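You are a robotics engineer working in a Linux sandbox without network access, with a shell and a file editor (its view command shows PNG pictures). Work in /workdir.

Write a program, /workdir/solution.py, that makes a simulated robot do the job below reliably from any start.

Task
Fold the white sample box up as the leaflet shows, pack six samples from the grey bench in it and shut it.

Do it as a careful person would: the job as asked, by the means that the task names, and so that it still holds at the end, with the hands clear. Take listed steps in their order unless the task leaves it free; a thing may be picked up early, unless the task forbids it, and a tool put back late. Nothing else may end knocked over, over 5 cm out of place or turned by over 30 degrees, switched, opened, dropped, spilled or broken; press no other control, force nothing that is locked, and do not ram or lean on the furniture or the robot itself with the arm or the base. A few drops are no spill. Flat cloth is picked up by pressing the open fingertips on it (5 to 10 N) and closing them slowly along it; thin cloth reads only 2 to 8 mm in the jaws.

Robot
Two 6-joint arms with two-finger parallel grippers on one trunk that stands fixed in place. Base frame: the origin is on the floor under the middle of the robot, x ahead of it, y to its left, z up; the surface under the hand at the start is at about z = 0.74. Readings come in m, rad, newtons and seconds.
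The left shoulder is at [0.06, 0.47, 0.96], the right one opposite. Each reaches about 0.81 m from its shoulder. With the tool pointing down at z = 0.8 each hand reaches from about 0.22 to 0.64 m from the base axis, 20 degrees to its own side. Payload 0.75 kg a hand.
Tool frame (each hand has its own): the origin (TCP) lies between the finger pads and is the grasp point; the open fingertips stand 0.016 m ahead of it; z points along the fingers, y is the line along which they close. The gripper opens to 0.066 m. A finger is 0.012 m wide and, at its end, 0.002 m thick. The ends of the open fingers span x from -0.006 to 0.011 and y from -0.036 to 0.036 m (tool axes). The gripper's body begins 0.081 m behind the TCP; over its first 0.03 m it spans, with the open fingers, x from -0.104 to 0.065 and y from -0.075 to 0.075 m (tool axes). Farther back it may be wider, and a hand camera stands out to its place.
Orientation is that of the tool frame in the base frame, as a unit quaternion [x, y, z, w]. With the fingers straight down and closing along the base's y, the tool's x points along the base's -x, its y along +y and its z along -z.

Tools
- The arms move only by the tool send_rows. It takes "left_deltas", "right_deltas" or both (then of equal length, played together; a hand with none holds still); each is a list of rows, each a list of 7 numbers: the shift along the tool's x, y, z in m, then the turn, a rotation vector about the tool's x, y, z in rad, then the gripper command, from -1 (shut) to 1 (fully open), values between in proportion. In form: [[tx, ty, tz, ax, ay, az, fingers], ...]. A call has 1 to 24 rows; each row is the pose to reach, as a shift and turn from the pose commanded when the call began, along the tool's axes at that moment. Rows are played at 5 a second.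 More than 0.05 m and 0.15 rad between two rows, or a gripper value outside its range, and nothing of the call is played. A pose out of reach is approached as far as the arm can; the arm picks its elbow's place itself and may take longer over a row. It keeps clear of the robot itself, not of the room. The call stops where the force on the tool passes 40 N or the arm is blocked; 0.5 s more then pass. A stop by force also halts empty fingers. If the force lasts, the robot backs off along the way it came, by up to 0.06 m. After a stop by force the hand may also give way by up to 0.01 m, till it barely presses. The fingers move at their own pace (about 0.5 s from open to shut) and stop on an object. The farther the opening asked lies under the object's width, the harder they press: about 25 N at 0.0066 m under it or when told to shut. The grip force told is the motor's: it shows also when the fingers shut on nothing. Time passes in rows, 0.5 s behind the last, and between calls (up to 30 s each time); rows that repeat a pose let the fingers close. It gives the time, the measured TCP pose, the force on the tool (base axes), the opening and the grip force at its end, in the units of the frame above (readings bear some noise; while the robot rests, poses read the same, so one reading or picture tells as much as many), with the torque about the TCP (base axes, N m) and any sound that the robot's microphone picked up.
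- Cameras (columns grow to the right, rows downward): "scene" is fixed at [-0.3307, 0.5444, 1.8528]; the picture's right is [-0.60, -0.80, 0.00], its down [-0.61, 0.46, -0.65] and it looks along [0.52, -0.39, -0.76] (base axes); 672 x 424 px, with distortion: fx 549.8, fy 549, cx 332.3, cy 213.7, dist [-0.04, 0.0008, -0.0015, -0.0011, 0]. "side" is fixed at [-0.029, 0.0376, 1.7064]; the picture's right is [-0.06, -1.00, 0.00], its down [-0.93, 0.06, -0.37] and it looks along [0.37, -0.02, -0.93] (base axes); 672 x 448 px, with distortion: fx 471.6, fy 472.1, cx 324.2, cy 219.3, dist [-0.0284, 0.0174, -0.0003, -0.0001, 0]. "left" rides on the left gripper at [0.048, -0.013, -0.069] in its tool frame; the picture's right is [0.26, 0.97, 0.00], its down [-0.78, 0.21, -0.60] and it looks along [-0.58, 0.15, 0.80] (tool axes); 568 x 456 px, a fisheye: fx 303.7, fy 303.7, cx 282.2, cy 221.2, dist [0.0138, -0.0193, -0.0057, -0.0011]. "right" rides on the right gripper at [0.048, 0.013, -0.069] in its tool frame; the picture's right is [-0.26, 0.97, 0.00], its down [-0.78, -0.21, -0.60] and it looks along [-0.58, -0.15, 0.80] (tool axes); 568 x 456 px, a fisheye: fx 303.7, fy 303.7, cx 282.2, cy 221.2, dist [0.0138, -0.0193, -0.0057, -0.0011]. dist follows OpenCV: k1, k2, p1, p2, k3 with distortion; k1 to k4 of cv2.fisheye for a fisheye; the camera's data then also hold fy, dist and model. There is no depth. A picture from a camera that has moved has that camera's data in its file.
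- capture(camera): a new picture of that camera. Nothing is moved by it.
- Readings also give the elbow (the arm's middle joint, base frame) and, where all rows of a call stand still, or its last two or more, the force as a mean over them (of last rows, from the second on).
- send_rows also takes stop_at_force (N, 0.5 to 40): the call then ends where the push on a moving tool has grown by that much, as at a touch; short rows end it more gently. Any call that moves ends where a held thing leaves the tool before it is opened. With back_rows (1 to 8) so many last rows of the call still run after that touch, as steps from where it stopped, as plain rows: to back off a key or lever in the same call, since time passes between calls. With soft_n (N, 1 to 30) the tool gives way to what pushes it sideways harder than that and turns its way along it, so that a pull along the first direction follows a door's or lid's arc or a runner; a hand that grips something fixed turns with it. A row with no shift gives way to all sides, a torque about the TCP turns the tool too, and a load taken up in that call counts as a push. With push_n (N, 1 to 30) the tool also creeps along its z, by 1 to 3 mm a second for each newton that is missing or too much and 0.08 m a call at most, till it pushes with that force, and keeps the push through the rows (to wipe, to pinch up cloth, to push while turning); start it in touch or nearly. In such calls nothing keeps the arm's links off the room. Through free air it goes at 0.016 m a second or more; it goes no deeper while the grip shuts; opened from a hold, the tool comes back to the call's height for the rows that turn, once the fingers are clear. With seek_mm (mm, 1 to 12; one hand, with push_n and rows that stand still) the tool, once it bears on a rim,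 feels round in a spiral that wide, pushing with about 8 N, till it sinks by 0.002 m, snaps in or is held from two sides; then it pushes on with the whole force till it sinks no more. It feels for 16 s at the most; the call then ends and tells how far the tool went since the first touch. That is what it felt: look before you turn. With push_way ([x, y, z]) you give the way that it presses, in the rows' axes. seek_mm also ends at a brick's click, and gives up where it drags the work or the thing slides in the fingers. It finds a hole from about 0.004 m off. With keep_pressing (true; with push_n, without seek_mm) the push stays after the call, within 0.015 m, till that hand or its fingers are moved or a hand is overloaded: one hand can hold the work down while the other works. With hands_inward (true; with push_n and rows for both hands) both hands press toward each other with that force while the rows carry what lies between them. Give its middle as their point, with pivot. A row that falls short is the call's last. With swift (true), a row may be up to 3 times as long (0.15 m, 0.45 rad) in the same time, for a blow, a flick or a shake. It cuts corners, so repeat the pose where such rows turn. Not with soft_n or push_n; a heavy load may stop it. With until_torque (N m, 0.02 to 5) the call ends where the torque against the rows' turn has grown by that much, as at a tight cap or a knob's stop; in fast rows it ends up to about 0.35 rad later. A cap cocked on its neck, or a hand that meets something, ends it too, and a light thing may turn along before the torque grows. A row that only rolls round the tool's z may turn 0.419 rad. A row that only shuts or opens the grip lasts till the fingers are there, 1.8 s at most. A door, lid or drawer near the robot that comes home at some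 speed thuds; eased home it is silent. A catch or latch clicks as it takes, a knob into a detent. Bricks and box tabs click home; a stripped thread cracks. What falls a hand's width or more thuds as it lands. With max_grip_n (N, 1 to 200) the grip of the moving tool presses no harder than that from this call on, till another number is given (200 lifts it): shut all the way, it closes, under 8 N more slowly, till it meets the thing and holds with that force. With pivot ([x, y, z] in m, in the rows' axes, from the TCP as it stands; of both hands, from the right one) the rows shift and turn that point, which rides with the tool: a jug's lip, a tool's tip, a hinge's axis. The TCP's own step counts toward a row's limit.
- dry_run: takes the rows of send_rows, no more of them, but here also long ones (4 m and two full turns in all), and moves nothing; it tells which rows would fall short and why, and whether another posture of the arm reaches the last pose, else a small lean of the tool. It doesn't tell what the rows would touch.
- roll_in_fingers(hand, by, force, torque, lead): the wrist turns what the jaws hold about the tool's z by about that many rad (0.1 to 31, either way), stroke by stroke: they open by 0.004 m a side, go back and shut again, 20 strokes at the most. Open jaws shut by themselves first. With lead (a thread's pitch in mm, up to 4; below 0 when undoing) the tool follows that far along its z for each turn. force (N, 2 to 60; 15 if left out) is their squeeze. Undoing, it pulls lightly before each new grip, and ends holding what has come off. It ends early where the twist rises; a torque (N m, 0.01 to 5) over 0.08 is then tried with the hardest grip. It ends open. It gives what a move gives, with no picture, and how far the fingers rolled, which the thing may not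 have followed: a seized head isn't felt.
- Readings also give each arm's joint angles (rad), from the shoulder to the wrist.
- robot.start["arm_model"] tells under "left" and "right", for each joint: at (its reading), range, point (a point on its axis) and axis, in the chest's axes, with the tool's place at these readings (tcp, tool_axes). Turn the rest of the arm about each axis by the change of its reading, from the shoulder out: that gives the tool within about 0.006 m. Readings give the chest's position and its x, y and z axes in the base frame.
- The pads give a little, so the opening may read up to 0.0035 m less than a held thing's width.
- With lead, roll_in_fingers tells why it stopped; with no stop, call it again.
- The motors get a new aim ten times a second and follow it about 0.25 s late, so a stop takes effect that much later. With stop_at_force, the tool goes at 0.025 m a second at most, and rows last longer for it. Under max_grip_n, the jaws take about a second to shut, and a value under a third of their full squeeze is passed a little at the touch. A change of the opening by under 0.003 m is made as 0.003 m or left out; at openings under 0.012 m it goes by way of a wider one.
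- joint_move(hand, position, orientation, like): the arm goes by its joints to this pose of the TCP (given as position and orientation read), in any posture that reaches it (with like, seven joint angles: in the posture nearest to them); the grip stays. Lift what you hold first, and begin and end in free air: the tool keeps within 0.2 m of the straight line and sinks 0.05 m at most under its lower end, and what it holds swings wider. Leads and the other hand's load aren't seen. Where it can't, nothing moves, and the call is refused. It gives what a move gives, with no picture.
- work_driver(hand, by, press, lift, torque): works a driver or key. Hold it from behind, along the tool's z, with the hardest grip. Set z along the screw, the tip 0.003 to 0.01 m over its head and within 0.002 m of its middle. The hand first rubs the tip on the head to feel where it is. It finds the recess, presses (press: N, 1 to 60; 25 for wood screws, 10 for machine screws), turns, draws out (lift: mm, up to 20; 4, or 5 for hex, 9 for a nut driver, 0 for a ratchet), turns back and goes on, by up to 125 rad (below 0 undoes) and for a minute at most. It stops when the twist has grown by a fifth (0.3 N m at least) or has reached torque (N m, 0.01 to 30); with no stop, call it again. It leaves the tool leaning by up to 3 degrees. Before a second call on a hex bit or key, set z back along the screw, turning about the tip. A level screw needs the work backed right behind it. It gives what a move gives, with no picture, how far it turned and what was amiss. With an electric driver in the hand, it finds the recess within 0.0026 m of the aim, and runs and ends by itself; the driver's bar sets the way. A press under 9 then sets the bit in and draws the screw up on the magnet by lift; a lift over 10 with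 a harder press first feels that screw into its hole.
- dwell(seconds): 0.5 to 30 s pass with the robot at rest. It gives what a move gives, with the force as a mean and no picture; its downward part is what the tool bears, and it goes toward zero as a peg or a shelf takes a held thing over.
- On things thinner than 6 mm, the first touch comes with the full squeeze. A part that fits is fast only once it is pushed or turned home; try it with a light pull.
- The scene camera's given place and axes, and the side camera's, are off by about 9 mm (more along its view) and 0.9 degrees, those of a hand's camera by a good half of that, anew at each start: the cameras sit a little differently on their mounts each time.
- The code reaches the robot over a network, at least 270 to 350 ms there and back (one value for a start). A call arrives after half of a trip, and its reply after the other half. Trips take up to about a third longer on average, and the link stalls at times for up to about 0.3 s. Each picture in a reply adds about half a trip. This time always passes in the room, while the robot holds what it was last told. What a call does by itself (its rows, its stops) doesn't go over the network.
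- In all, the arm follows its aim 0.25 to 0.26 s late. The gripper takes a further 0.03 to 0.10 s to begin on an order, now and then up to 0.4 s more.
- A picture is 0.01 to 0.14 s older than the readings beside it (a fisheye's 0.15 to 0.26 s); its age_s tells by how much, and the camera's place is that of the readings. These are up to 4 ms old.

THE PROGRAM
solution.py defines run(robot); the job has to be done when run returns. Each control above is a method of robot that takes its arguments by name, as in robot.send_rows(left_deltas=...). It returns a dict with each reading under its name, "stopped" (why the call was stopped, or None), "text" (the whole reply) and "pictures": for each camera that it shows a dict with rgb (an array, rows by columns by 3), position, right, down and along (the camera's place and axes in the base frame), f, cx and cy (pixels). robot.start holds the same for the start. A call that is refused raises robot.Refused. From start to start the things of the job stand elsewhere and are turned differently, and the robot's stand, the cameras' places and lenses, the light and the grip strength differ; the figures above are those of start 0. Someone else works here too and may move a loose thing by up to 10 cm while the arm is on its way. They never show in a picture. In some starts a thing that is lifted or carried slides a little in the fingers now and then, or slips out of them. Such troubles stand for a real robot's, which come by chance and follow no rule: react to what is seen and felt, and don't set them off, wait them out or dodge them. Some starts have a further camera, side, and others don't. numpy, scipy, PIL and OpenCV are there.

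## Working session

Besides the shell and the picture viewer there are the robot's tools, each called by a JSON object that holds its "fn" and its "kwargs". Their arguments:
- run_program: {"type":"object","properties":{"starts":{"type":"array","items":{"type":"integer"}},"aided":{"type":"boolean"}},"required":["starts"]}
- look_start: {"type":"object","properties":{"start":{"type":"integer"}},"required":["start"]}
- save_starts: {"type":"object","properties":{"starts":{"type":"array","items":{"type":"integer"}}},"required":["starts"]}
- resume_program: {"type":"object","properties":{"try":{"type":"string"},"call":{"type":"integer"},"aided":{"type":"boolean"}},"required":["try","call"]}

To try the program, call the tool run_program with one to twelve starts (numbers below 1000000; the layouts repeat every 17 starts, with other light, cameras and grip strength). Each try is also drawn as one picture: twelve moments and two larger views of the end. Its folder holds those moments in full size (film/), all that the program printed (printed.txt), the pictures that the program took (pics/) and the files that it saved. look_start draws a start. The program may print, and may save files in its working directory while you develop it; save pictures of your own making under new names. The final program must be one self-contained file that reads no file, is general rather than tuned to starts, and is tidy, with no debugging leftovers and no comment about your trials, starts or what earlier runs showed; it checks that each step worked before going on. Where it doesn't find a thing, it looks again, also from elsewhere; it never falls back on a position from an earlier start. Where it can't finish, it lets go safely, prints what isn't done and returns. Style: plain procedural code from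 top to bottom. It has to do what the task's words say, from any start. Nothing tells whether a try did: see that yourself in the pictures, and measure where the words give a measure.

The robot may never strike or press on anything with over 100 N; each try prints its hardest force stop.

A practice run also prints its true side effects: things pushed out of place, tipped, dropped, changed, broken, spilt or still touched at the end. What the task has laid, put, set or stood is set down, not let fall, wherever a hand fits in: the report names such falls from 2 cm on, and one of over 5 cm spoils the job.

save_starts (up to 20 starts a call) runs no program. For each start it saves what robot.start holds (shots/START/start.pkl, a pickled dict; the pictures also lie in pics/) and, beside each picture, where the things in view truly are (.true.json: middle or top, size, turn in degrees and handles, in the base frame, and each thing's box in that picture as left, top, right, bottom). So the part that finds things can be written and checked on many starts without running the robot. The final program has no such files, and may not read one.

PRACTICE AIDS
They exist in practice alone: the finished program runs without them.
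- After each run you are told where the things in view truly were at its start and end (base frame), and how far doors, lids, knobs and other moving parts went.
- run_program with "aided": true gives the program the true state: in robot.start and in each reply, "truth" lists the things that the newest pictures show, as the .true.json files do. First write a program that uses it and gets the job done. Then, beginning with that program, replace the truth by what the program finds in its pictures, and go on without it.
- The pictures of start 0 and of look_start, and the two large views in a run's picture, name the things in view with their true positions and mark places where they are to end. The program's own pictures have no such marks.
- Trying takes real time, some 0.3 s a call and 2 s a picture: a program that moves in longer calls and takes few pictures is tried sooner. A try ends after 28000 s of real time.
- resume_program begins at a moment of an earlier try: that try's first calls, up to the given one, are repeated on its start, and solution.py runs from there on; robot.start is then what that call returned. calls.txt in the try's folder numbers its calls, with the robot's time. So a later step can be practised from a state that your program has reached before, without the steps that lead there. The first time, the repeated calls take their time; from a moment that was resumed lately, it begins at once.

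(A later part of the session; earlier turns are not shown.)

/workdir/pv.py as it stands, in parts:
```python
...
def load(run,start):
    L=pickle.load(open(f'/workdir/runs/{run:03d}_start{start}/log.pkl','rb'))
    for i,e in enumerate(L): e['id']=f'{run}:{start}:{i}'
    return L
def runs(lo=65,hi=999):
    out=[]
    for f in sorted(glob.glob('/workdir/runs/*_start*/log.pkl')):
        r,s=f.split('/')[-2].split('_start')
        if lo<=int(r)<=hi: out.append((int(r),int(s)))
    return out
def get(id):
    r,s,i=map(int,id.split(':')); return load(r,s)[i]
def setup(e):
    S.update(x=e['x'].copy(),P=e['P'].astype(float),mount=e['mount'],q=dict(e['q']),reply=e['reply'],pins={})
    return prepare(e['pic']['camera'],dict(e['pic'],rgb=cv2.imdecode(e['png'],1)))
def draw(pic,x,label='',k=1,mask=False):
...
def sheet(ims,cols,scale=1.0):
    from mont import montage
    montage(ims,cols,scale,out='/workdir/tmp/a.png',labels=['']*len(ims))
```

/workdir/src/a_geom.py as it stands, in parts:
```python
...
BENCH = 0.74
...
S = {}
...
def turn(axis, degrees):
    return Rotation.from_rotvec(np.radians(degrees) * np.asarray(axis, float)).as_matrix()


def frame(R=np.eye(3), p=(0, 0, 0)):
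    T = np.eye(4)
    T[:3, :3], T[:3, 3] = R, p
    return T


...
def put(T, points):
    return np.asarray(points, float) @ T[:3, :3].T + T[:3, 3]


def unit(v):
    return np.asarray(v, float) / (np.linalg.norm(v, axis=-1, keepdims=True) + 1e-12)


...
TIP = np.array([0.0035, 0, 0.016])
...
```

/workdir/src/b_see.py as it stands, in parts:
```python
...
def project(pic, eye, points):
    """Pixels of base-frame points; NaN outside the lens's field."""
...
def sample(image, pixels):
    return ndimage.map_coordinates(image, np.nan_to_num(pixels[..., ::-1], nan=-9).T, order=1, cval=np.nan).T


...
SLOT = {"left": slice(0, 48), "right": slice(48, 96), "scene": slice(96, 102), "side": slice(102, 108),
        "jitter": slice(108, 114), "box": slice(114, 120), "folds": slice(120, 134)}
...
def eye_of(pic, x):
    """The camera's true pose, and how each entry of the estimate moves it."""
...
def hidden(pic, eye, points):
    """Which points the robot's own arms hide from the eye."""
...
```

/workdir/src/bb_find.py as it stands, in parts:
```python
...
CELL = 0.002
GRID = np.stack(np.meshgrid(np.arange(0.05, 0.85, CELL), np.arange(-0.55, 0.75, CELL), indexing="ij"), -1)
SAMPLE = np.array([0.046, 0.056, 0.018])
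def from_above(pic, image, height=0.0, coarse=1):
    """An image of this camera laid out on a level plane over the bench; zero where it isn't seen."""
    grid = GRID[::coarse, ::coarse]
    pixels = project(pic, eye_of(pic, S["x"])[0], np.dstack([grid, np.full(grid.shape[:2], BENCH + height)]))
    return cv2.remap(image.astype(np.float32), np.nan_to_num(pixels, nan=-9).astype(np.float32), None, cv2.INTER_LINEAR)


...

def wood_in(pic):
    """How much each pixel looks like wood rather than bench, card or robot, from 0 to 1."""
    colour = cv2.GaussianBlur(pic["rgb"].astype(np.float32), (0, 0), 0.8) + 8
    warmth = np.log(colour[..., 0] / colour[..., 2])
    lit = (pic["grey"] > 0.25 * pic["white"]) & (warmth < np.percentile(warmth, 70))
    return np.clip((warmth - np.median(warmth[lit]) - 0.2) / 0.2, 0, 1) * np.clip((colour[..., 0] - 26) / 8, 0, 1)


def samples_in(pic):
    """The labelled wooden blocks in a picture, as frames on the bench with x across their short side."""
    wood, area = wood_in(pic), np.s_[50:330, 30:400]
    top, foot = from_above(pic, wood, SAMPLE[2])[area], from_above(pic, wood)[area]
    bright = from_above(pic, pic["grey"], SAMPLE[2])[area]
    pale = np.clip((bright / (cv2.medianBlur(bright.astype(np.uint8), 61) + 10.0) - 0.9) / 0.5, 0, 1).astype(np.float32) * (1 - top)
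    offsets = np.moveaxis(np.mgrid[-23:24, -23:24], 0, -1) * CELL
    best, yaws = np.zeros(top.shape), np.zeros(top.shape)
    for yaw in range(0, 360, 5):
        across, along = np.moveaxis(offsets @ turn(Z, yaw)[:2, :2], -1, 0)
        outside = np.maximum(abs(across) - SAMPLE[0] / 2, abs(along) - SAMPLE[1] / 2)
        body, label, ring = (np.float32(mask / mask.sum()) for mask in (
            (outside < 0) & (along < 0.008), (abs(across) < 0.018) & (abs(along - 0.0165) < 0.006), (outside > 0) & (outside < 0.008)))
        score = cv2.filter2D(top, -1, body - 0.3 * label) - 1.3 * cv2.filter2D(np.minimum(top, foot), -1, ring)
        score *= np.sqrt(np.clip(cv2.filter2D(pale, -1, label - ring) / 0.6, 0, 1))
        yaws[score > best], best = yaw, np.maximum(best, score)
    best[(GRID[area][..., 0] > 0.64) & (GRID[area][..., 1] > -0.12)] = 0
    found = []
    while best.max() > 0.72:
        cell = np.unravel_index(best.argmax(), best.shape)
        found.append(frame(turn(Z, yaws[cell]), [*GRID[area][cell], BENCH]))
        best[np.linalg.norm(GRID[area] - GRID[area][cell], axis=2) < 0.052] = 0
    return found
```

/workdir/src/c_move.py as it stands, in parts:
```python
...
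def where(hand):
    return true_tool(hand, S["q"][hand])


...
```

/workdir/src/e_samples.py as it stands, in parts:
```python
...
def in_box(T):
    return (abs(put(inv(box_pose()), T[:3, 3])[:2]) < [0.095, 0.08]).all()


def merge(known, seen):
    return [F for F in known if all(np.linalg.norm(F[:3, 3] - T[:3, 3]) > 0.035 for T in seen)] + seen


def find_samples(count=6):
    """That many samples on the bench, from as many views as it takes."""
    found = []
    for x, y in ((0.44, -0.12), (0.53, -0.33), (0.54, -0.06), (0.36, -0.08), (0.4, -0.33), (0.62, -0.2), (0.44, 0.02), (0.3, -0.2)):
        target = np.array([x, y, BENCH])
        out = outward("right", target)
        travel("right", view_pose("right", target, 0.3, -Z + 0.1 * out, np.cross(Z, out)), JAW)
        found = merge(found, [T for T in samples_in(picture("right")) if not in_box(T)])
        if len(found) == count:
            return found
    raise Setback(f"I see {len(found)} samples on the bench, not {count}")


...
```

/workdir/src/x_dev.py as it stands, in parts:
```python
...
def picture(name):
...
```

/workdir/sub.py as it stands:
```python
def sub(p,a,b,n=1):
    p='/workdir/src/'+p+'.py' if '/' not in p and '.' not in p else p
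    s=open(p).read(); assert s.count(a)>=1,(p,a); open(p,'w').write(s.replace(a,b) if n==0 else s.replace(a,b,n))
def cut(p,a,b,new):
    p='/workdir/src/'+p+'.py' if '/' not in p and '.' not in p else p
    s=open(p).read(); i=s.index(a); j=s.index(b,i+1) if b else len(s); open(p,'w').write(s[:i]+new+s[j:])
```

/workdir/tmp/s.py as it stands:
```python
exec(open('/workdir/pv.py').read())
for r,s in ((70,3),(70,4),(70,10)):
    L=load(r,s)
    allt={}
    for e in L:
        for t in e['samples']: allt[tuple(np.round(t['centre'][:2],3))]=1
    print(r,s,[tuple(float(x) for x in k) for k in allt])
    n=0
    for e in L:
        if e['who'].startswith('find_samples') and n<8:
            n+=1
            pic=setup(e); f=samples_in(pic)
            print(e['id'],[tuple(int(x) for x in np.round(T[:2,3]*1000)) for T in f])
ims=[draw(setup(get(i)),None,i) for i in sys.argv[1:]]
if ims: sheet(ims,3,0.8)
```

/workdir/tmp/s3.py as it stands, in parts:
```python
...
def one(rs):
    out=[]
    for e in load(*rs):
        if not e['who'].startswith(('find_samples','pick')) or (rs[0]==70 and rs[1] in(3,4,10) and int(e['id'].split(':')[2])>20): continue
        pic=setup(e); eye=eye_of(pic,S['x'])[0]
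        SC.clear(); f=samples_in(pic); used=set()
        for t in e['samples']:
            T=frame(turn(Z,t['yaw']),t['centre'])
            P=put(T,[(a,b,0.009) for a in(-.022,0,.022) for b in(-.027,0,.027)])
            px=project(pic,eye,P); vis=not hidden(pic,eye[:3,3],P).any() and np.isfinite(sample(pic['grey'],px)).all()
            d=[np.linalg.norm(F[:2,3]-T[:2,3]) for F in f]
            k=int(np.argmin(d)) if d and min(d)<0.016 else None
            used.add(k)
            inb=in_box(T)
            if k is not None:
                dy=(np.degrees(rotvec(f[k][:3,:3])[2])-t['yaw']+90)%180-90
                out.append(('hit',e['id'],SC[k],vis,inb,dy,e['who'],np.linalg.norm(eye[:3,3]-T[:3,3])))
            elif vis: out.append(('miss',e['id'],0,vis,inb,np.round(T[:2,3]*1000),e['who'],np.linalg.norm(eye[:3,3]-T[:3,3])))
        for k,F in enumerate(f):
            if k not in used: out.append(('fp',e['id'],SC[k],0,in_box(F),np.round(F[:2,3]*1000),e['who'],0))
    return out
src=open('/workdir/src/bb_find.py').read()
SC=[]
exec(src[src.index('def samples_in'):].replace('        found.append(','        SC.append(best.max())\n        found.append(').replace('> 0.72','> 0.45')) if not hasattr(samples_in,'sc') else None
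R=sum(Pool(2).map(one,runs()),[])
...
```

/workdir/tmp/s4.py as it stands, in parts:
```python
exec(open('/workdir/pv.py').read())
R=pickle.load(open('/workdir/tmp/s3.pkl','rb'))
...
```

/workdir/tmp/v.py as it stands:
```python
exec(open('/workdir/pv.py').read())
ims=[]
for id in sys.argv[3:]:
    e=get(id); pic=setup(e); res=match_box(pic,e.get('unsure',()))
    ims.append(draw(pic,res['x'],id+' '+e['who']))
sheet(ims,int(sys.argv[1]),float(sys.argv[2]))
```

View /workdir/tmp/a.png

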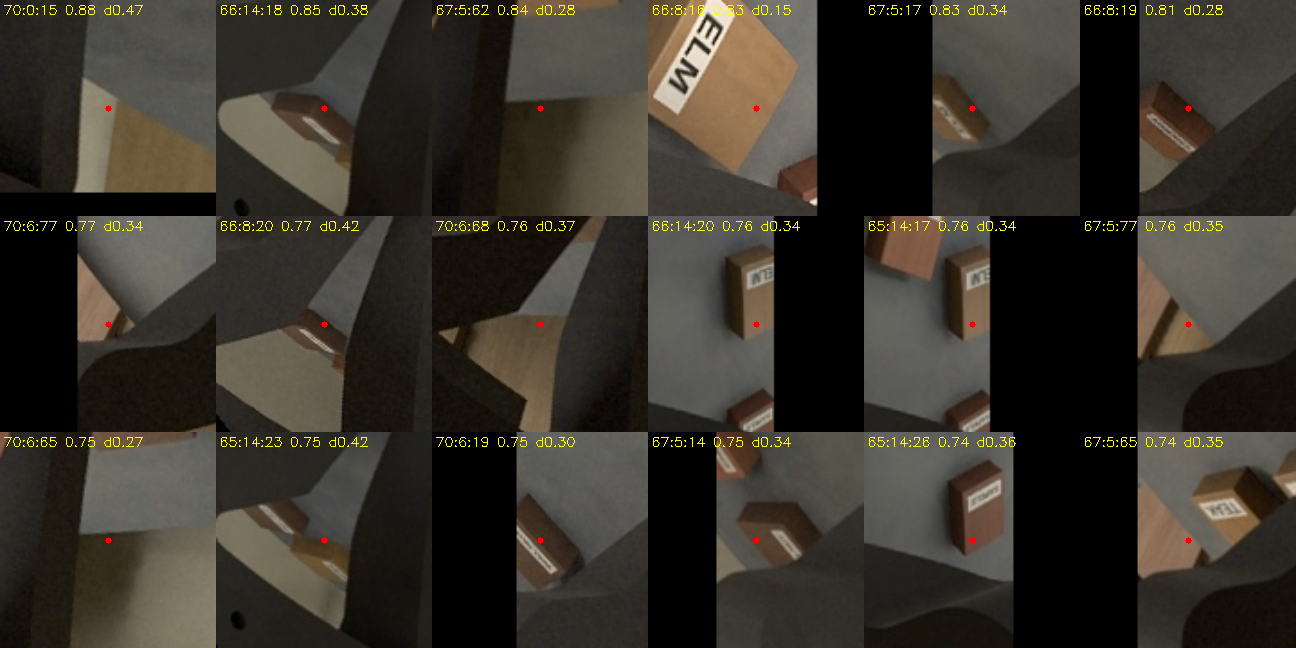

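```bash
cd /workdir; cat sub.py; python3 - <<'E'
from sub import *
cut('src/bb_find.py','def wood_in','def samples_in','''def wood_in(pic):
    """How much each pixel looks like wood rather than bench, card or robot, from 0 to 1."""
    colour = cv2.GaussianBlur(pic["rgb"].astype(np.float32), (0, 0), 0.8) + 8
    warmth = np.log(colour[..., 0] / colour[..., 2])
    lit = (pic["grey"] > 0.25 * pic["white"]) & (warmth < np.percentile(warmth, 70))
    least = np.interp(pic["grey"] / np.median(pic["grey"][lit]), [0.4, 0.7, 1.3, 1.55], [0.2, 0.04, 0.04, 0.2])
    return np.clip((warmth - np.median(warmth[lit]) - least) / (0.03 + least), 0, 1) * np.clip((colour[..., 0] - 26) / 8, 0, 1)


def in_view(pic, points):
    """Which points the picture shows, clear of its rim and of the robot."""
    eye = eye_of(pic, S["x"])[0]
    return np.isfinite(sample(pic["grey"], project(pic, eye, points))) & ~hidden(pic, eye[:3, 3], points)


''')
sub('src/bb_find.py','''    found = []
    while best.max() > 0.72:''','''    found = []
    while best.max() > 0.66:''')
sub('src/bb_find.py','''        found.append(frame(turn(Z, yaws[cell]), [*GRID[area][cell], BENCH]))
''','''        T = frame(turn(Z, yaws[cell]), [*GRID[area][cell], BENCH])
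        if in_view(pic, put(T, SAMPLE * [(x, y, 1) for x in (-0.5, 0.5) for y in (-0.5, 0, 0.5)])).all() and np.linalg.norm(T[:3, 3] - pic["position"]) < 0.43:
            found.append(T)
''')
E
sed -i "s/replace('        found.append(','        SC.append(best.max())\\\\n        found.append(').replace('> 0.72','> 0.45')/replace('found.append(T)','found.append(T); SC.append(best.max())').replace('> 0.66','> 0.45')/; s/        pic=setup(e); eye=eye_of(pic,S\['x'\])\[0\]/        if e['who'].startswith('pick') and e['call']%3: continue\n&/; s/and np.isfinite(sample(pic\['grey'\],px)).all()/& and np.linalg.norm(T[:3,3]-eye[:3,3])<0.42/" tmp/s3.py; time python3 tmp/s3.py | sed 's/np.float64//g; s/np.False_/F/g; s/np.True_/T/g'
```

```text
def sub(p,a,b,n=1):
    p='/workdir/src/'+p+'.py' if '/' not in p and '.' not in p else p
    s=open(p).read(); assert s.count(a)>=1,(p,a); open(p,'w').write(s.replace(a,b) if n==0 else s.replace(a,b,n))
def cut(p,a,b,new):
    p='/workdir/src/'+p+'.py' if '/' not in p and '.' not in p else p
    s=open(p).read(); i=s.index(a); j=s.index(b,i+1) if b else len(s); open(p,'w').write(s[:i]+new+s[j:])
visible 372 score pct [ 0.   0.   0.  46.6 68.8 76.7]
low [('65:14:21', 0.0, 'pick', (0.21)), ('65:14:25', 0.0, 'find', (0.38)), ('65:14:27', 0.0, 'find', (0.36)), ('65:7:12', 0.0, 'find', (0.34)), ('65:7:16', 0.0, 'pick', (0.29)), ('65:7:20', 0.0, 'find', (0.42)), ('65:7:20', 0.0, 'find', (0.33)), ('66:14:16', 0.0, 'pick', (0.21)), ('66:14:18', 0.0, 'pick', (0.22)), ('66:14:23', 0.0, 'find', (0.37)), ('66:14:25', 0.0, 'find', (0.36)), ('66:14:27', 0.0, 'find', (0.42)), ('66:7:12', 0.0, 'find', (0.34)), ('66:7:16', 0.0, 'pick', (0.29)), ('66:7:20', 0.0, 'pick', (0.4)), ('66:7:20', 0.0, 'pick', (0.41)), ('66:8:11', 0.0, 'find', (0.37)), ('66:8:11',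 0.0, 'find', (0.4)), ('66:8:18', 0.0, 'find', (0.42)), ('66:8:18', 0.0, 'find', (0.37)), ('67:13:20', 0.0, 'find', (0.41)), ('67:13:22', 0.0, 'find', (0.35)), ('67:2:63', 0.0, 'find', (0.29)), ('67:2:65', 0.0, 'find', (0.4))]
fp [('67:9:19', 0.8, F, (638, 166)), ('66:8:18', 0.66, F, (508, -400)), ('67:5:101', 0.66, T, (334, -58)), ('67:5:99', 0.6, F, (496, -36)), ('67:5:85', 0.6, F, (496, -34)), ('67:5:113', 0.59, F, (496, -36)), ('67:5:115', 0.58, T, (426, -144)), ('67:5:101', 0.57, T, (424, -148)), ('67:5:86', 0.52, T, (406, -100)), ('66:7:20', 0.52, F, (500, -328)), ('67:5:80', 0.52, T, (428, -156)), ('67:5:108', 0.52, T, (428, -158)), ('67:5:94', 0.51, T, (428, -158)), ('67:5:100', 0.5, T, (406, -102))]
yaw bad []
real	2m0.473s
user	3m55.225s
sys	0m2.783s
```

```bash
cd /workdir; python3 - <<'E'
from sub import *
cut('src/bb_find.py','def wood_in','def in_view','''def wood_in(pic, least):
    """How much each pixel looks like wood rather than bench, card or robot, from 0 to 1. Wood is at least that much warmer."""
    colour = cv2.GaussianBlur(pic["rgb"].astype(np.float32), (0, 0), 0.8) + 8
    warmth = np.log(colour[..., 0] / colour[..., 2])
    lit = (pic["grey"] > 0.25 * pic["white"]) & (warmth < np.percentile(warmth, 70))
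    least = np.interp(pic["grey"] / np.median(pic["grey"][lit]), [0.5, 0.75, 1.3, 1.55], [0.2, least, least, 0.2])
    return np.clip((warmth - np.median(warmth[lit])) / least - 1, 0, 1) * np.clip((colour[..., 0] - 26) / 8, 0, 1)


''')
cut('src/bb_find.py','def samples_in','    best[(GRID','''def samples_in(pic):
    """The labelled wooden blocks in a picture, as frames on the bench with x across their short side."""
    area, tops, sides = np.s_[50:330, 30:400], [], []
    for wood in (wood_in(pic, 0.2), wood_in(pic, 0.05)):
        tops.append(from_above(pic, wood, SAMPLE[2])[area])
        sides.append(np.minimum(tops[-1], from_above(pic, wood)[area]))
    bright = from_above(pic, pic["grey"], SAMPLE[2])[area]
    pale = np.clip((bright / (cv2.medianBlur(bright.astype(np.uint8), 61) + 10.0) - 0.9) / 0.5, 0, 1).astype(np.float32) * (1 - tops[0])
    offsets = np.moveaxis(np.mgrid[-23:24, -23:24], 0, -1) * CELL
    best, yaws = np.zeros(pale.shape), np.zeros(pale.shape)
    for yaw in range(0, 360, 5):
        across, along = np.moveaxis(offsets @ turn(Z, yaw)[:2, :2], -1, 0)
        outside = np.maximum(abs(across) - SAMPLE[0] / 2, abs(along) - SAMPLE[1] / 2)
        body, label, ring = (np.float32(mask / mask.sum()) for mask in (
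            (outside < 0) & (along < 0.008), (abs(across) < 0.018) & (abs(along - 0.0165) < 0.006), (outside > 0) & (outside < 0.008)))
        score = np.max([cv2.filter2D(top, -1, body - 0.3 * label) - 1.3 * cv2.filter2D(side, -1, ring) for top, side in zip(tops, sides)], 0)
        score *= np.sqrt(np.clip(cv2.filter2D(pale, -1, label - ring) / 0.6, 0, 1))
        yaws[score > best], best = yaw, np.maximum(best, score)
''')
E
time python3 tmp/s3.py | sed 's/np.float64//g; s/np.False_/F/g; s/np.True_/T/g'
```

```text
visible 372 score pct [ 0.  70.2 84.9 88.3 90.7 92.7]
low [('65:7:12', 0.0, 'find', (0.34)), ('65:7:20', 0.0, 'find', (0.33)), ('66:14:16', 0.0, 'pick', (0.21)), ('66:8:11', 0.0, 'find', (0.37)), ('70:1:11', 0.0, 'find', (0.27)), ('70:10:16', 0.0, 'find', (0.29)), ('70:3:13', 0.0, 'find', (0.29)), ('67:13:17', 0.66, 'pick', (0.26)), ('67:2:66', 0.76, 'find', (0.37)), ('67:13:17', 0.78, 'pick', (0.2)), ('66:14:18', 0.79, 'pick', (0.22)), ('70:10:16', 0.8, 'find', (0.34)), ('67:2:65', 0.8, 'find', (0.4)), ('66:7:20', 0.8, 'pick', (0.4)), ('70:10:11', 0.81, 'find', (0.32)), ('67:13:11', 0.83, 'find', (0.38)), ('67:2:17', 0.83, 'find', (0.31)), ('66:7:20', 0.84, 'pick', (0.41)), ('70:6:16', 0.85, 'pick', (0.37)), ('67:2:19', 0.85, 'find', (0.27)), ('70:10:17', 0.85, 'find', (0.33)), ('67:9:11', 0.85, 'find', (0.31)), ('67:9:13', 0.86, 'find', (0.26)), ('65:14:18', 0.86, 'find', (0.31))]
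fp [('67:9:19', 0.79, F, (638, 166)), ('67:5:101', 0.68, T, (336, -56)), ('67:5:86', 0.6, T, (406, -100)), ('67:5:100', 0.58, T, (406, -100)), ('67:5:114', 0.58, T, (406, -100)), ('67:5:99', 0.54, F, (496, -36)), ('67:5:85', 0.54, F, (496, -34)), ('67:5:113', 0.54, F, (496, -36)), ('66:7:20', 0.51, F, (536, -316)), ('70:6:20', 0.45, F, (542, -308))]
yaw bad []
real	3m14.531s
user	6m21.135s
sys	0m4.825s
```

```bash
cd /workdir; python3 - <<'E'
exec(open('/workdir/pv.py').read())
n=0
for rs in runs():
    for e in load(*rs):
        if not e['who'].startswith('pick'): continue
        pic=setup(e); tip=put(where('right'),TIP)
        t=min(e['samples'],key=lambda t:np.linalg.norm(t['centre']-tip))
        if np.linalg.norm((t['centre']-tip)[:2])>0.03: print(e['id'],'moved'); continue
        T=frame(turn(Z,t['yaw']),np.array(t['centre'])-0.009*Z); n+=1
        for m in (0.5,0.4):
            v=in_view(pic, put(T, SAMPLE * [(x, y, 1) for x in (-m, m) for y in (-m, 0, m)]))
            if not v.all(): print(e['id'],m,v)
print(n)
E
```

```text
65:7:19 moved
67:13:19 moved
67:2:16 moved
119
```

```bash
cd /workdir; python3 - <<'E'
from sub import *
cut('src/bb_find.py','def in_view','def samples_in','''def shows(pic, T):
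    """Whether a sample lying there would be near enough and wholly in the picture."""
    eye, points = eye_of(pic, S["x"])[0], put(T, SAMPLE * [(x, y, 1) for x in (-0.5, 0.5) for y in (-0.5, 0, 0.5)])
    seen = np.isfinite(sample(pic["grey"], project(pic, eye, points))) & ~hidden(pic, eye[:3, 3], points)
    return seen.all() and np.linalg.norm(T[:3, 3] - eye[:3, 3]) < 0.43


''')
cut('src/bb_find.py','    best[(GRID',None,'''    x, y = np.moveaxis(GRID[area], -1, 0)
    best[(x > 0.64) & (y > -0.12) | (x > 0.58) & (y > 0.1)] = 0
    found = []
    while best.max() > 0.72:
        cell = np.unravel_index(best.argmax(), best.shape)
        found.append(frame(turn(Z, yaws[cell]), [x[cell], y[cell], BENCH]))
        best[np.hypot(x - x[cell], y - y[cell]) < 0.052] = 0
    return [T for T in found if shows(pic, T)]
''')
cut('src/e_samples.py','def merge','def find_samples','')
sub('src/e_samples.py','''        found = merge(found, [T for T in samples_in(picture("right")) if not in_box(T)])
''','''        pic = picture("right")
        seen = [T for T in samples_in(pic) if not in_box(T)]
        found = seen + [F for F in found if not shows(pic, F) and all(np.linalg.norm(F[:3, 3] - T[:3, 3]) > 0.035 for T in seen)]
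''')
E
python3 tmp/s.py | cut -c1-150; for s in 0 1 6; do grep -E "FIX|FAILED" runs/070_start$s/trace.txt | cut -c1-150; done
```

```text
70 3 [(0.486, -0.097), (0.36, -0.164), (0.34, 0.005), (0.257, -0.058), (0.521, -0.18), (0.435, -0.01)]
70:3:11 [(486, -98), (360, -164)]
70:3:12 []
70:3:13 [(522, -180), (488, -98)]
70:3:14 [(434, -12), (360, -164)]
70:3:15 []
70:3:16 [(488, -96), (522, -180)]
70:3:17 [(436, -10), (522, -182), (488, -98), (342, 4)]
70:3:18 [(360, -166)]
70 4 [(0.506, -0.023), (0.322, -0.017), (0.257, -0.117), (0.407, -0.031), (0.53, -0.123), (0.352, -0.126)]
70:4:11 [(508, -20), (354, -124), (532, -120)]
70:4:12 []
70:4:13 [(408, -30), (508, -20), (532, -120)]
70:4:14 [(354, -124), (408, -30), (508, -20), (258, -114)]
70:4:15 [(258, -112)]
70:4:16 [(506, -20), (532, -120)]
70:4:17 [(408, -30), (532, -120)]
70:4:18 [(354, -124), (408, -28)]
70 10 [(0.54, -0.112), (0.387, -0.132), (0.459, -0.016), (0.274, -0.123), (0.546, 0.019), (0.264, -0.012)]
70:10:11 [(548, 24), (462, -10), (544, -106), (390, -126), (266, -8)]
70:10:12 [(392, -126)]
70:10:13 [(548, 24), (462, -12), (544, -106)]
70:10:14 [(278, -118), (390, -126), (462, -12)]
70:10:15 [(278, -116)]
70:10:16 [(464, -12)]
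70:10:17 [(462, -12), (544, -106)]
70:10:18 [(392, -126)]
12 #13 look left survey:11 err -48,-10,-0.3  FIX 0.1s
330 #160 look left start_sides:18 err 1,-0,-0.2 ls97/34 FIX 0.9s
484 #220 look right pin:10 FAILED err -1,-1,-0.6  FIX 0.1s
952 #417 look left lean_lid:8 err -2,1,0.1 llw116/48 FIX 0.2s
963 #422 look right wings_in:7 FAILED err 1,2,-0.8  FIX 0.1s
990 #437 look right wings_in:25 err 1,11,-1.0 bw85/90 FIX 0.1s
309 #151 look left start_sides:18 err 0,2,0.4 ls98/35 FIX 0.9s
461 #211 look right pin:10 FAILED err 1,1,-0.1  FIX 0.1s
962 #427 look right wings_in:7 FAILED err 1,2,-0.5  FIX 0.1sbox 404,-110,-8
989 #442 look right wings_in:25 err 4,2,-0.2  FIX 0.1s
11 #13 look left survey:11 err -5,4,3.2  FIX 0.1s
404 #193 look left start_sides:18 err 2,1,0.1 ls99/34 FIX 0.8s
557 #253 look right pin:10 FAILED err 1,-1,0.6  FIX 0.1s
565 #258 look left start_front:8 FAILED err 0,0,0.0  FIX 0.1s
860 #377 look right put_in:9 err -3,-2,-1.6  FIX 0.1s
1022 #451 look left lean_lid:8 err -3,0,-1.5 llw115/48 FIX 0.1s
1033 #456 look right wings_in:7 FAILED err 1,2,-0.3  FIX 0.1sbox 409,-116,-8
```

```bash
cd /workdir; cat > tmp/h.py <<'E'
exec(open('/workdir/pv.py').read())
ims=[]
for id in sys.argv[1:]:
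    e=get(id); pic=setup(e); eye=eye_of(pic,S['x'])[0]; im=draw(pic,None,id)
    g=np.stack(np.meshgrid(np.linspace(-1.5,1.5,120),np.linspace(-1.3,1.3,100)),-1).reshape(-1,2)
    P=put(eye,unit(np.c_[g,np.ones(len(g))])*0.3); h=hidden(pic,eye[:3,3],P)
    for p in project(pic,eye,P[h]):
        if np.isfinite(p).all(): cv2.circle(im,tuple(p.astype(int)),1,(0,0,255),-1)
    ims.append(im)
sheet(ims,3,0.8)
E
python3 tmp/h.py 70:3:14 70:3:11 67:2:41
```

```text
(no output)
```

View /workdir/tmp/a.png

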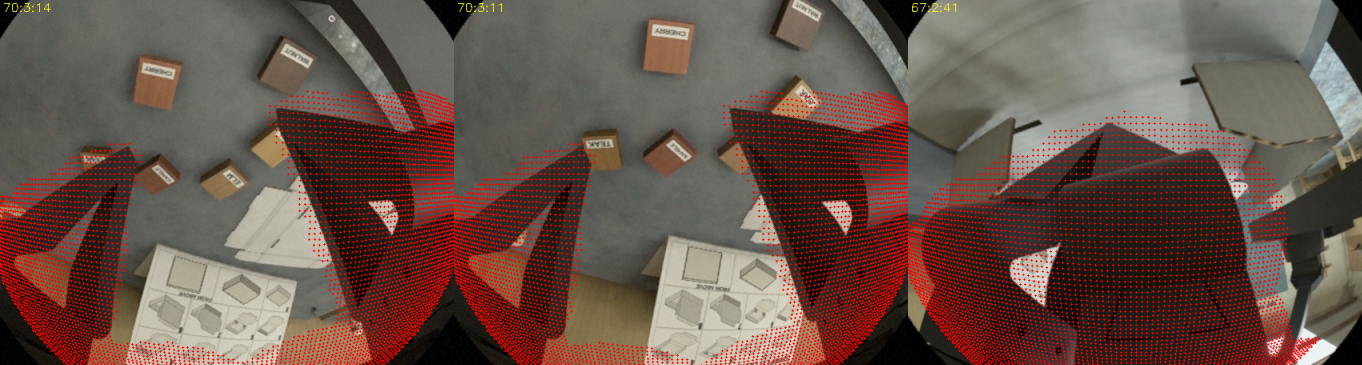

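```bash
cd /workdir; python3 - <<'E'
exec(open('/workdir/pv.py').read())
src=open('/workdir/src/bb_find.py').read()
exec(src[src.index('def samples_in'):].replace('    found = []','    S["dbg"]=tops,sides,pale,best.copy()\n    found = []'))
ims=[]
for id in ('70:3:14','70:3:11'):
    e=get(id); pic=setup(e); samples_in(pic); tops,sides,pale,best=S['dbg']
    for a in (tops[0],tops[1],sides[1],pale,best):
        ims.append(cv2.cvtColor(cv2.resize((a[10:150,150:290].clip(0,1)*255).astype(np.uint8),None,fx=1.9,fy=1.9),cv2.COLOR_GRAY2BGR))
    print(best[40:70,200:232].max(), shows(pic,frame(turn(Z,-77),[.257,-.058,BENCH])))
sheet(ims,5)
E
```

```text
0.8999629616737366 False
0.9227073192596436 False
```

View /workdir/tmp/a.png

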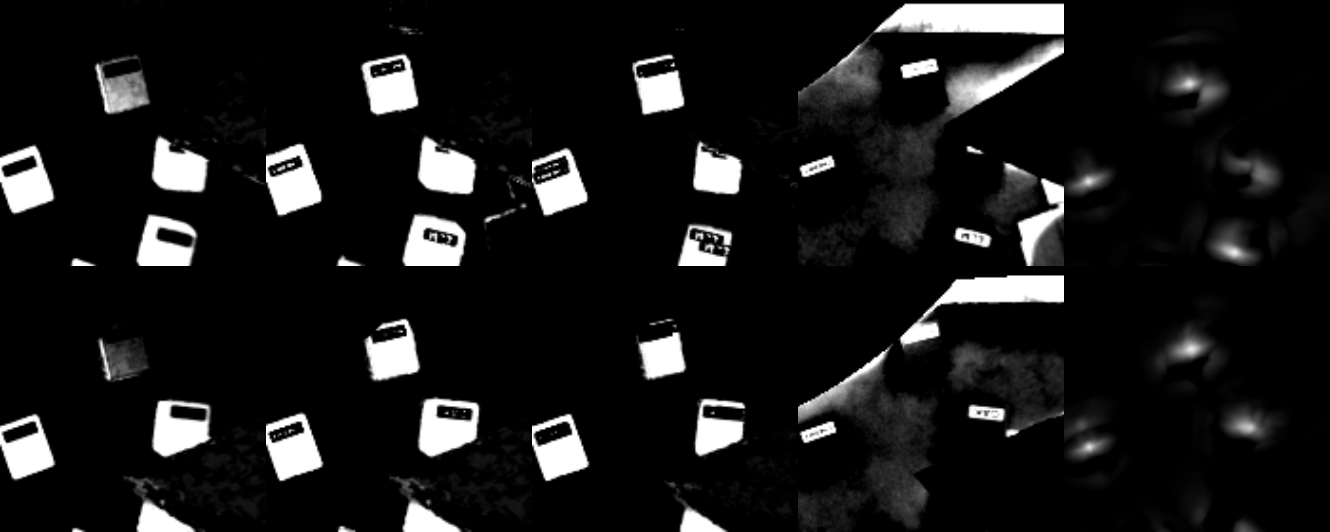

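```bash
cd /workdir; python3 - <<'E'
from sub import *
sub('src/bb_find.py','for x in (-0.5, 0.5) for y in (-0.5, 0, 0.5)]','for x in (-0.3, 0.3) for y in (-0.3, 0.3)]')
sub('src/bb_find.py','near enough and wholly in the picture','near enough and in the picture')
sub('src/e_samples.py','((0.44, -0.12), (0.53, -0.33), (0.54, -0.06), (0.36, -0.08), (0.4, -0.33), (0.62, -0.2), (0.44, 0.02), (0.3, -0.2))','((0.46, -0.12), (0.36, -0.06), (0.56, -0.05), (0.56, -0.31), (0.42, -0.3), (0.64, -0.2), (0.46, 0.03), (0.32, -0.2), (0.32, 0.02))')
E
python3 tmp/s.py | cut -c1-150
```

```text
70 3 [(0.486, -0.097), (0.36, -0.164), (0.34, 0.005), (0.257, -0.058), (0.521, -0.18), (0.435, -0.01)]
70:3:11 [(486, -98), (256, -58), (522, -180), (360, -164)]
70:3:12 [(434, -6)]
70:3:13 [(522, -180), (488, -98), (436, -10)]
70:3:14 [(434, -12), (486, -98), (258, -58), (360, -164)]
70:3:15 [(256, -56)]
70:3:16 [(488, -96), (436, -8), (522, -180)]
70:3:17 [(436, -10), (522, -182), (488, -98), (342, 4)]
70:3:18 [(360, -166)]
70 4 [(0.506, -0.023), (0.322, -0.017), (0.257, -0.117), (0.407, -0.031), (0.53, -0.123), (0.352, -0.126)]
70:4:11 [(508, -20), (322, -16), (354, -124), (532, -120)]
70:4:12 [(430, -24)]
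70:4:13 [(408, -30), (508, -20), (532, -120)]
70:4:14 [(354, -124), (408, -30), (508, -20), (258, -114)]
70:4:15 [(258, -112)]
70:4:16 [(506, -20), (532, -120)]
70:4:17 [(408, -30), (322, -16), (532, -120)]
70:4:18 [(354, -124), (408, -28)]
70 10 [(0.54, -0.112), (0.387, -0.132), (0.459, -0.016), (0.274, -0.123), (0.546, 0.019), (0.264, -0.012)]
70:10:11 [(548, 24), (462, -10), (544, -106), (390, -126), (266, -8)]
70:10:12 [(392, -126)]
70:10:13 [(548, 24), (462, -12), (544, -106)]
70:10:14 [(278, -118), (390, -126), (462, -12)]
70:10:15 [(278, -116)]
70:10:16 [(544, -106), (464, -12)]
70:10:17 [(548, 24), (462, -12), (544, -106)]
70:10:18 [(392, -126)]
```

```bash
cd /workdir; sed -i 's/np.linalg.norm(T\[:3, 3\] - eye\[:3, 3\]) < 0.43/np.linalg.norm(T[:3, 3] - eye[:3, 3]) < 0.38/' src/bb_find.py; python3 - <<'E'
exec(open('/workdir/pv.py').read())
print(' '.join(f"{i}:{e['pic']['camera'][0]}:{e['who']}" for i,e in enumerate(load(70,0)) if e.get('look')))
E
```

```text
4:l:survey:11 5:l:survey:11 6:l:survey:11 7:l:survey:11 8:r:survey:18 9:r:survey:18 10:r:survey:18 21:l:shift_box:12 22:l:shift_box:12 23:l:shift_box:12 24:r:pin:10 25:l:rub_up:17 26:l:start_sides:9 27:l:pin:10 28:r:rub_up:17 29:l:start_sides:18 30:r:pin:10 31:l:press_over:13 32:l:press_over:13 33:l:fold_sides:7 34:l:shift_box:12 35:l:pin:10 36:r:sweep_ear:12 37:r:sweep_ear:12 38:r:fold_front_ears:5 39:r:pin:10 40:l:start_front:8 41:l:pin:10 42:r:fold_front:5 43:r:roll_front:14 44:r:pin:10 45:l:sweep_ear:12 46:l:sweep_ear:12 47:l:fold_back_ears:5 48:r:grip_front:5 49:l:inspect_lid:2 50:l:bend_in_air:8 51:l:inspect_lid:2 52:l:bend_in_air:8 53:l:inspect_lid:2 54:l:bend_in_air:8 55:l:inspect_lid:2 56:r:pack:4 58:r:put_in:9 59:r:pack:4 61:r:put_in:9 62:r:pack:4 64:r:put_in:9 65:r:pack:4 67:r:put_in:9 68:r:pack:4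 70:r:put_in:9 71:r:pack:4 73:r:put_in:9 74:r:pack:4 75:l:lean_lid:8 76:r:wings_in:7 77:r:wings_in:25 78:r:shut:5
```

```bash
cd /workdir; python3 tmp/v.py 3 0.9 70:0:4 70:0:29 70:0:39 70:0:75 70:0:76 70:0:77
```

```text
(no output)
```

View /workdir/tmp/a.png

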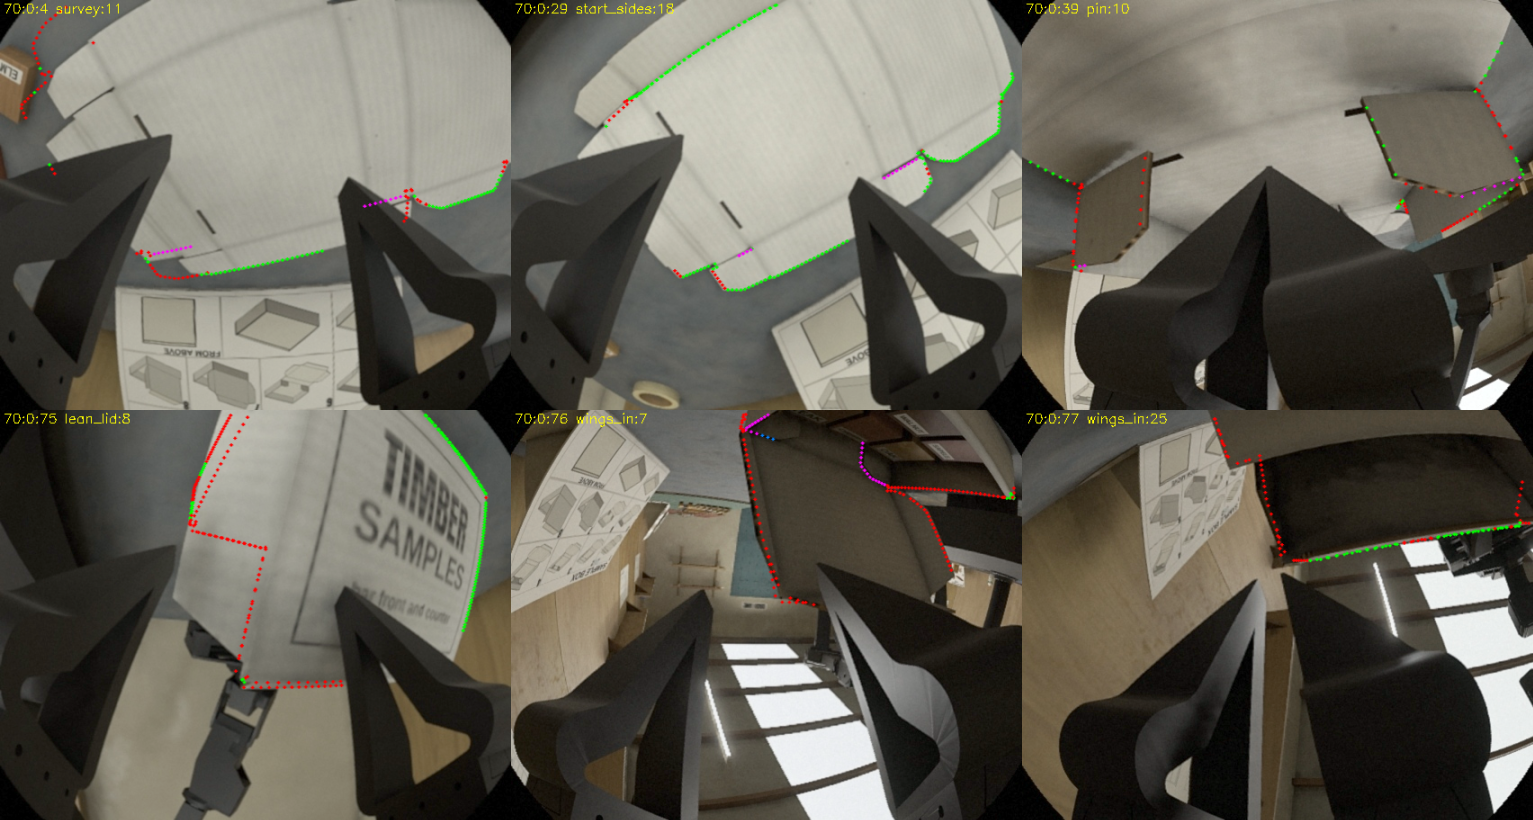

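```bash
cd /workdir; python3 - <<'E'
exec(open('/workdir/pv.py').read())
for rs in runs(66):
    L=load(*rs); E=[e for e in L if e['who'].startswith('survey') and e.get('look')]
    if not E: continue
    s=''
    for k,e in enumerate(E[:7]):
        b=e['base']
        for x in ([e['x']] if k==0 else [])+([e['after']] if k in (0,3,6) else []):
            x=x[SLOT['box']]; s+=' | %4.0f %4.0f %4.1f'%(*((x[3:5]-b['centre'][:2])*1000),np.degrees(x[2])-b['yaw'])
    print(rs,[e['pic']['camera'] for e in L[:4] if e['who'].startswith(('find_box','<list'))],s)
E
```

```text
(66, 14) ['scene', 'right', 'left', 'side']  |    1  -12 -1.0 |   -9   -4  0.6 |   -9   -1 -0.4 |   -7    0 -0.0
(66, 2) ['scene', 'right', 'left', 'side']  |   11   -6  1.0 |   -7   -3  4.2 |   -0   -0  0.2 |   -0   -0  0.0
(66, 7) ['scene', 'right', 'left', 'side']  |  -15    1  0.0 |   -1   -1  1.5 |    3   -2 -0.5 |    1   -6 -0.9
(66, 8) ['scene', 'right', 'left', 'side']  |    3   -7 -2.0 |   -4   -1 -1.2 |   -5    1 -0.0 |   -4    1  0.4
(67, 13) ['scene', 'right', 'left', 'side']  |    8    7  2.0 |    5   -4  4.1 |    0   -0  0.1 |   -0   -0 -0.0
(67, 2) ['scene', 'right', 'left', 'side']  |   11   -6  1.0 |   -7   -3  4.2 |   -0   -0  0.4 |   -0   -0  0.2
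(67, 5) ['scene', 'right', 'left', 'side']  |    3  -13  0.0 |   -2   -4  0.9 |   -1    0 -0.6 |   -1   -1 -0.6
(67, 9) ['scene', 'right', 'left', 'side']  |    5    3  0.0 |    1    0 -0.6 |    1    1  0.1 |    1    2  0.2
(70, 0) ['scene', 'right', 'left', 'side']  |  -31    1 -5.0 |  -48  -10 -0.3 |    0    0 -0.1 |    0   -0 -0.1
(70, 1) ['scene', 'right', 'left', 'side']  |    0   -7  0.0 |   -9   -9  1.1 |   -8  -10 -0.5 |   -4   -6  0.1
(70, 10) ['scene', 'right', 'left', 'side']  |   -6    3 -1.0 |    1    6 -0.9 |   -1    7  0.2 |   -1    4 -0.0
(70, 3) ['scene', 'right', 'left', 'side']  |    4    5 -1.0 |    4   -2 -0.6 |    4   -2  0.0 |    2   -2 -0.4
(70, 4) ['scene', 'right', 'left', 'side']  |   -8  -12 -1.0 |    4   -1 -2.2 |    0    0 -0.2 |    0    0 -0.1
(70, 6) ['scene', 'right', 'left', 'side']  |    6    4  2.0 |   -5    4  3.2 |   -0    0  0.1 |   -0    0  0.1
```

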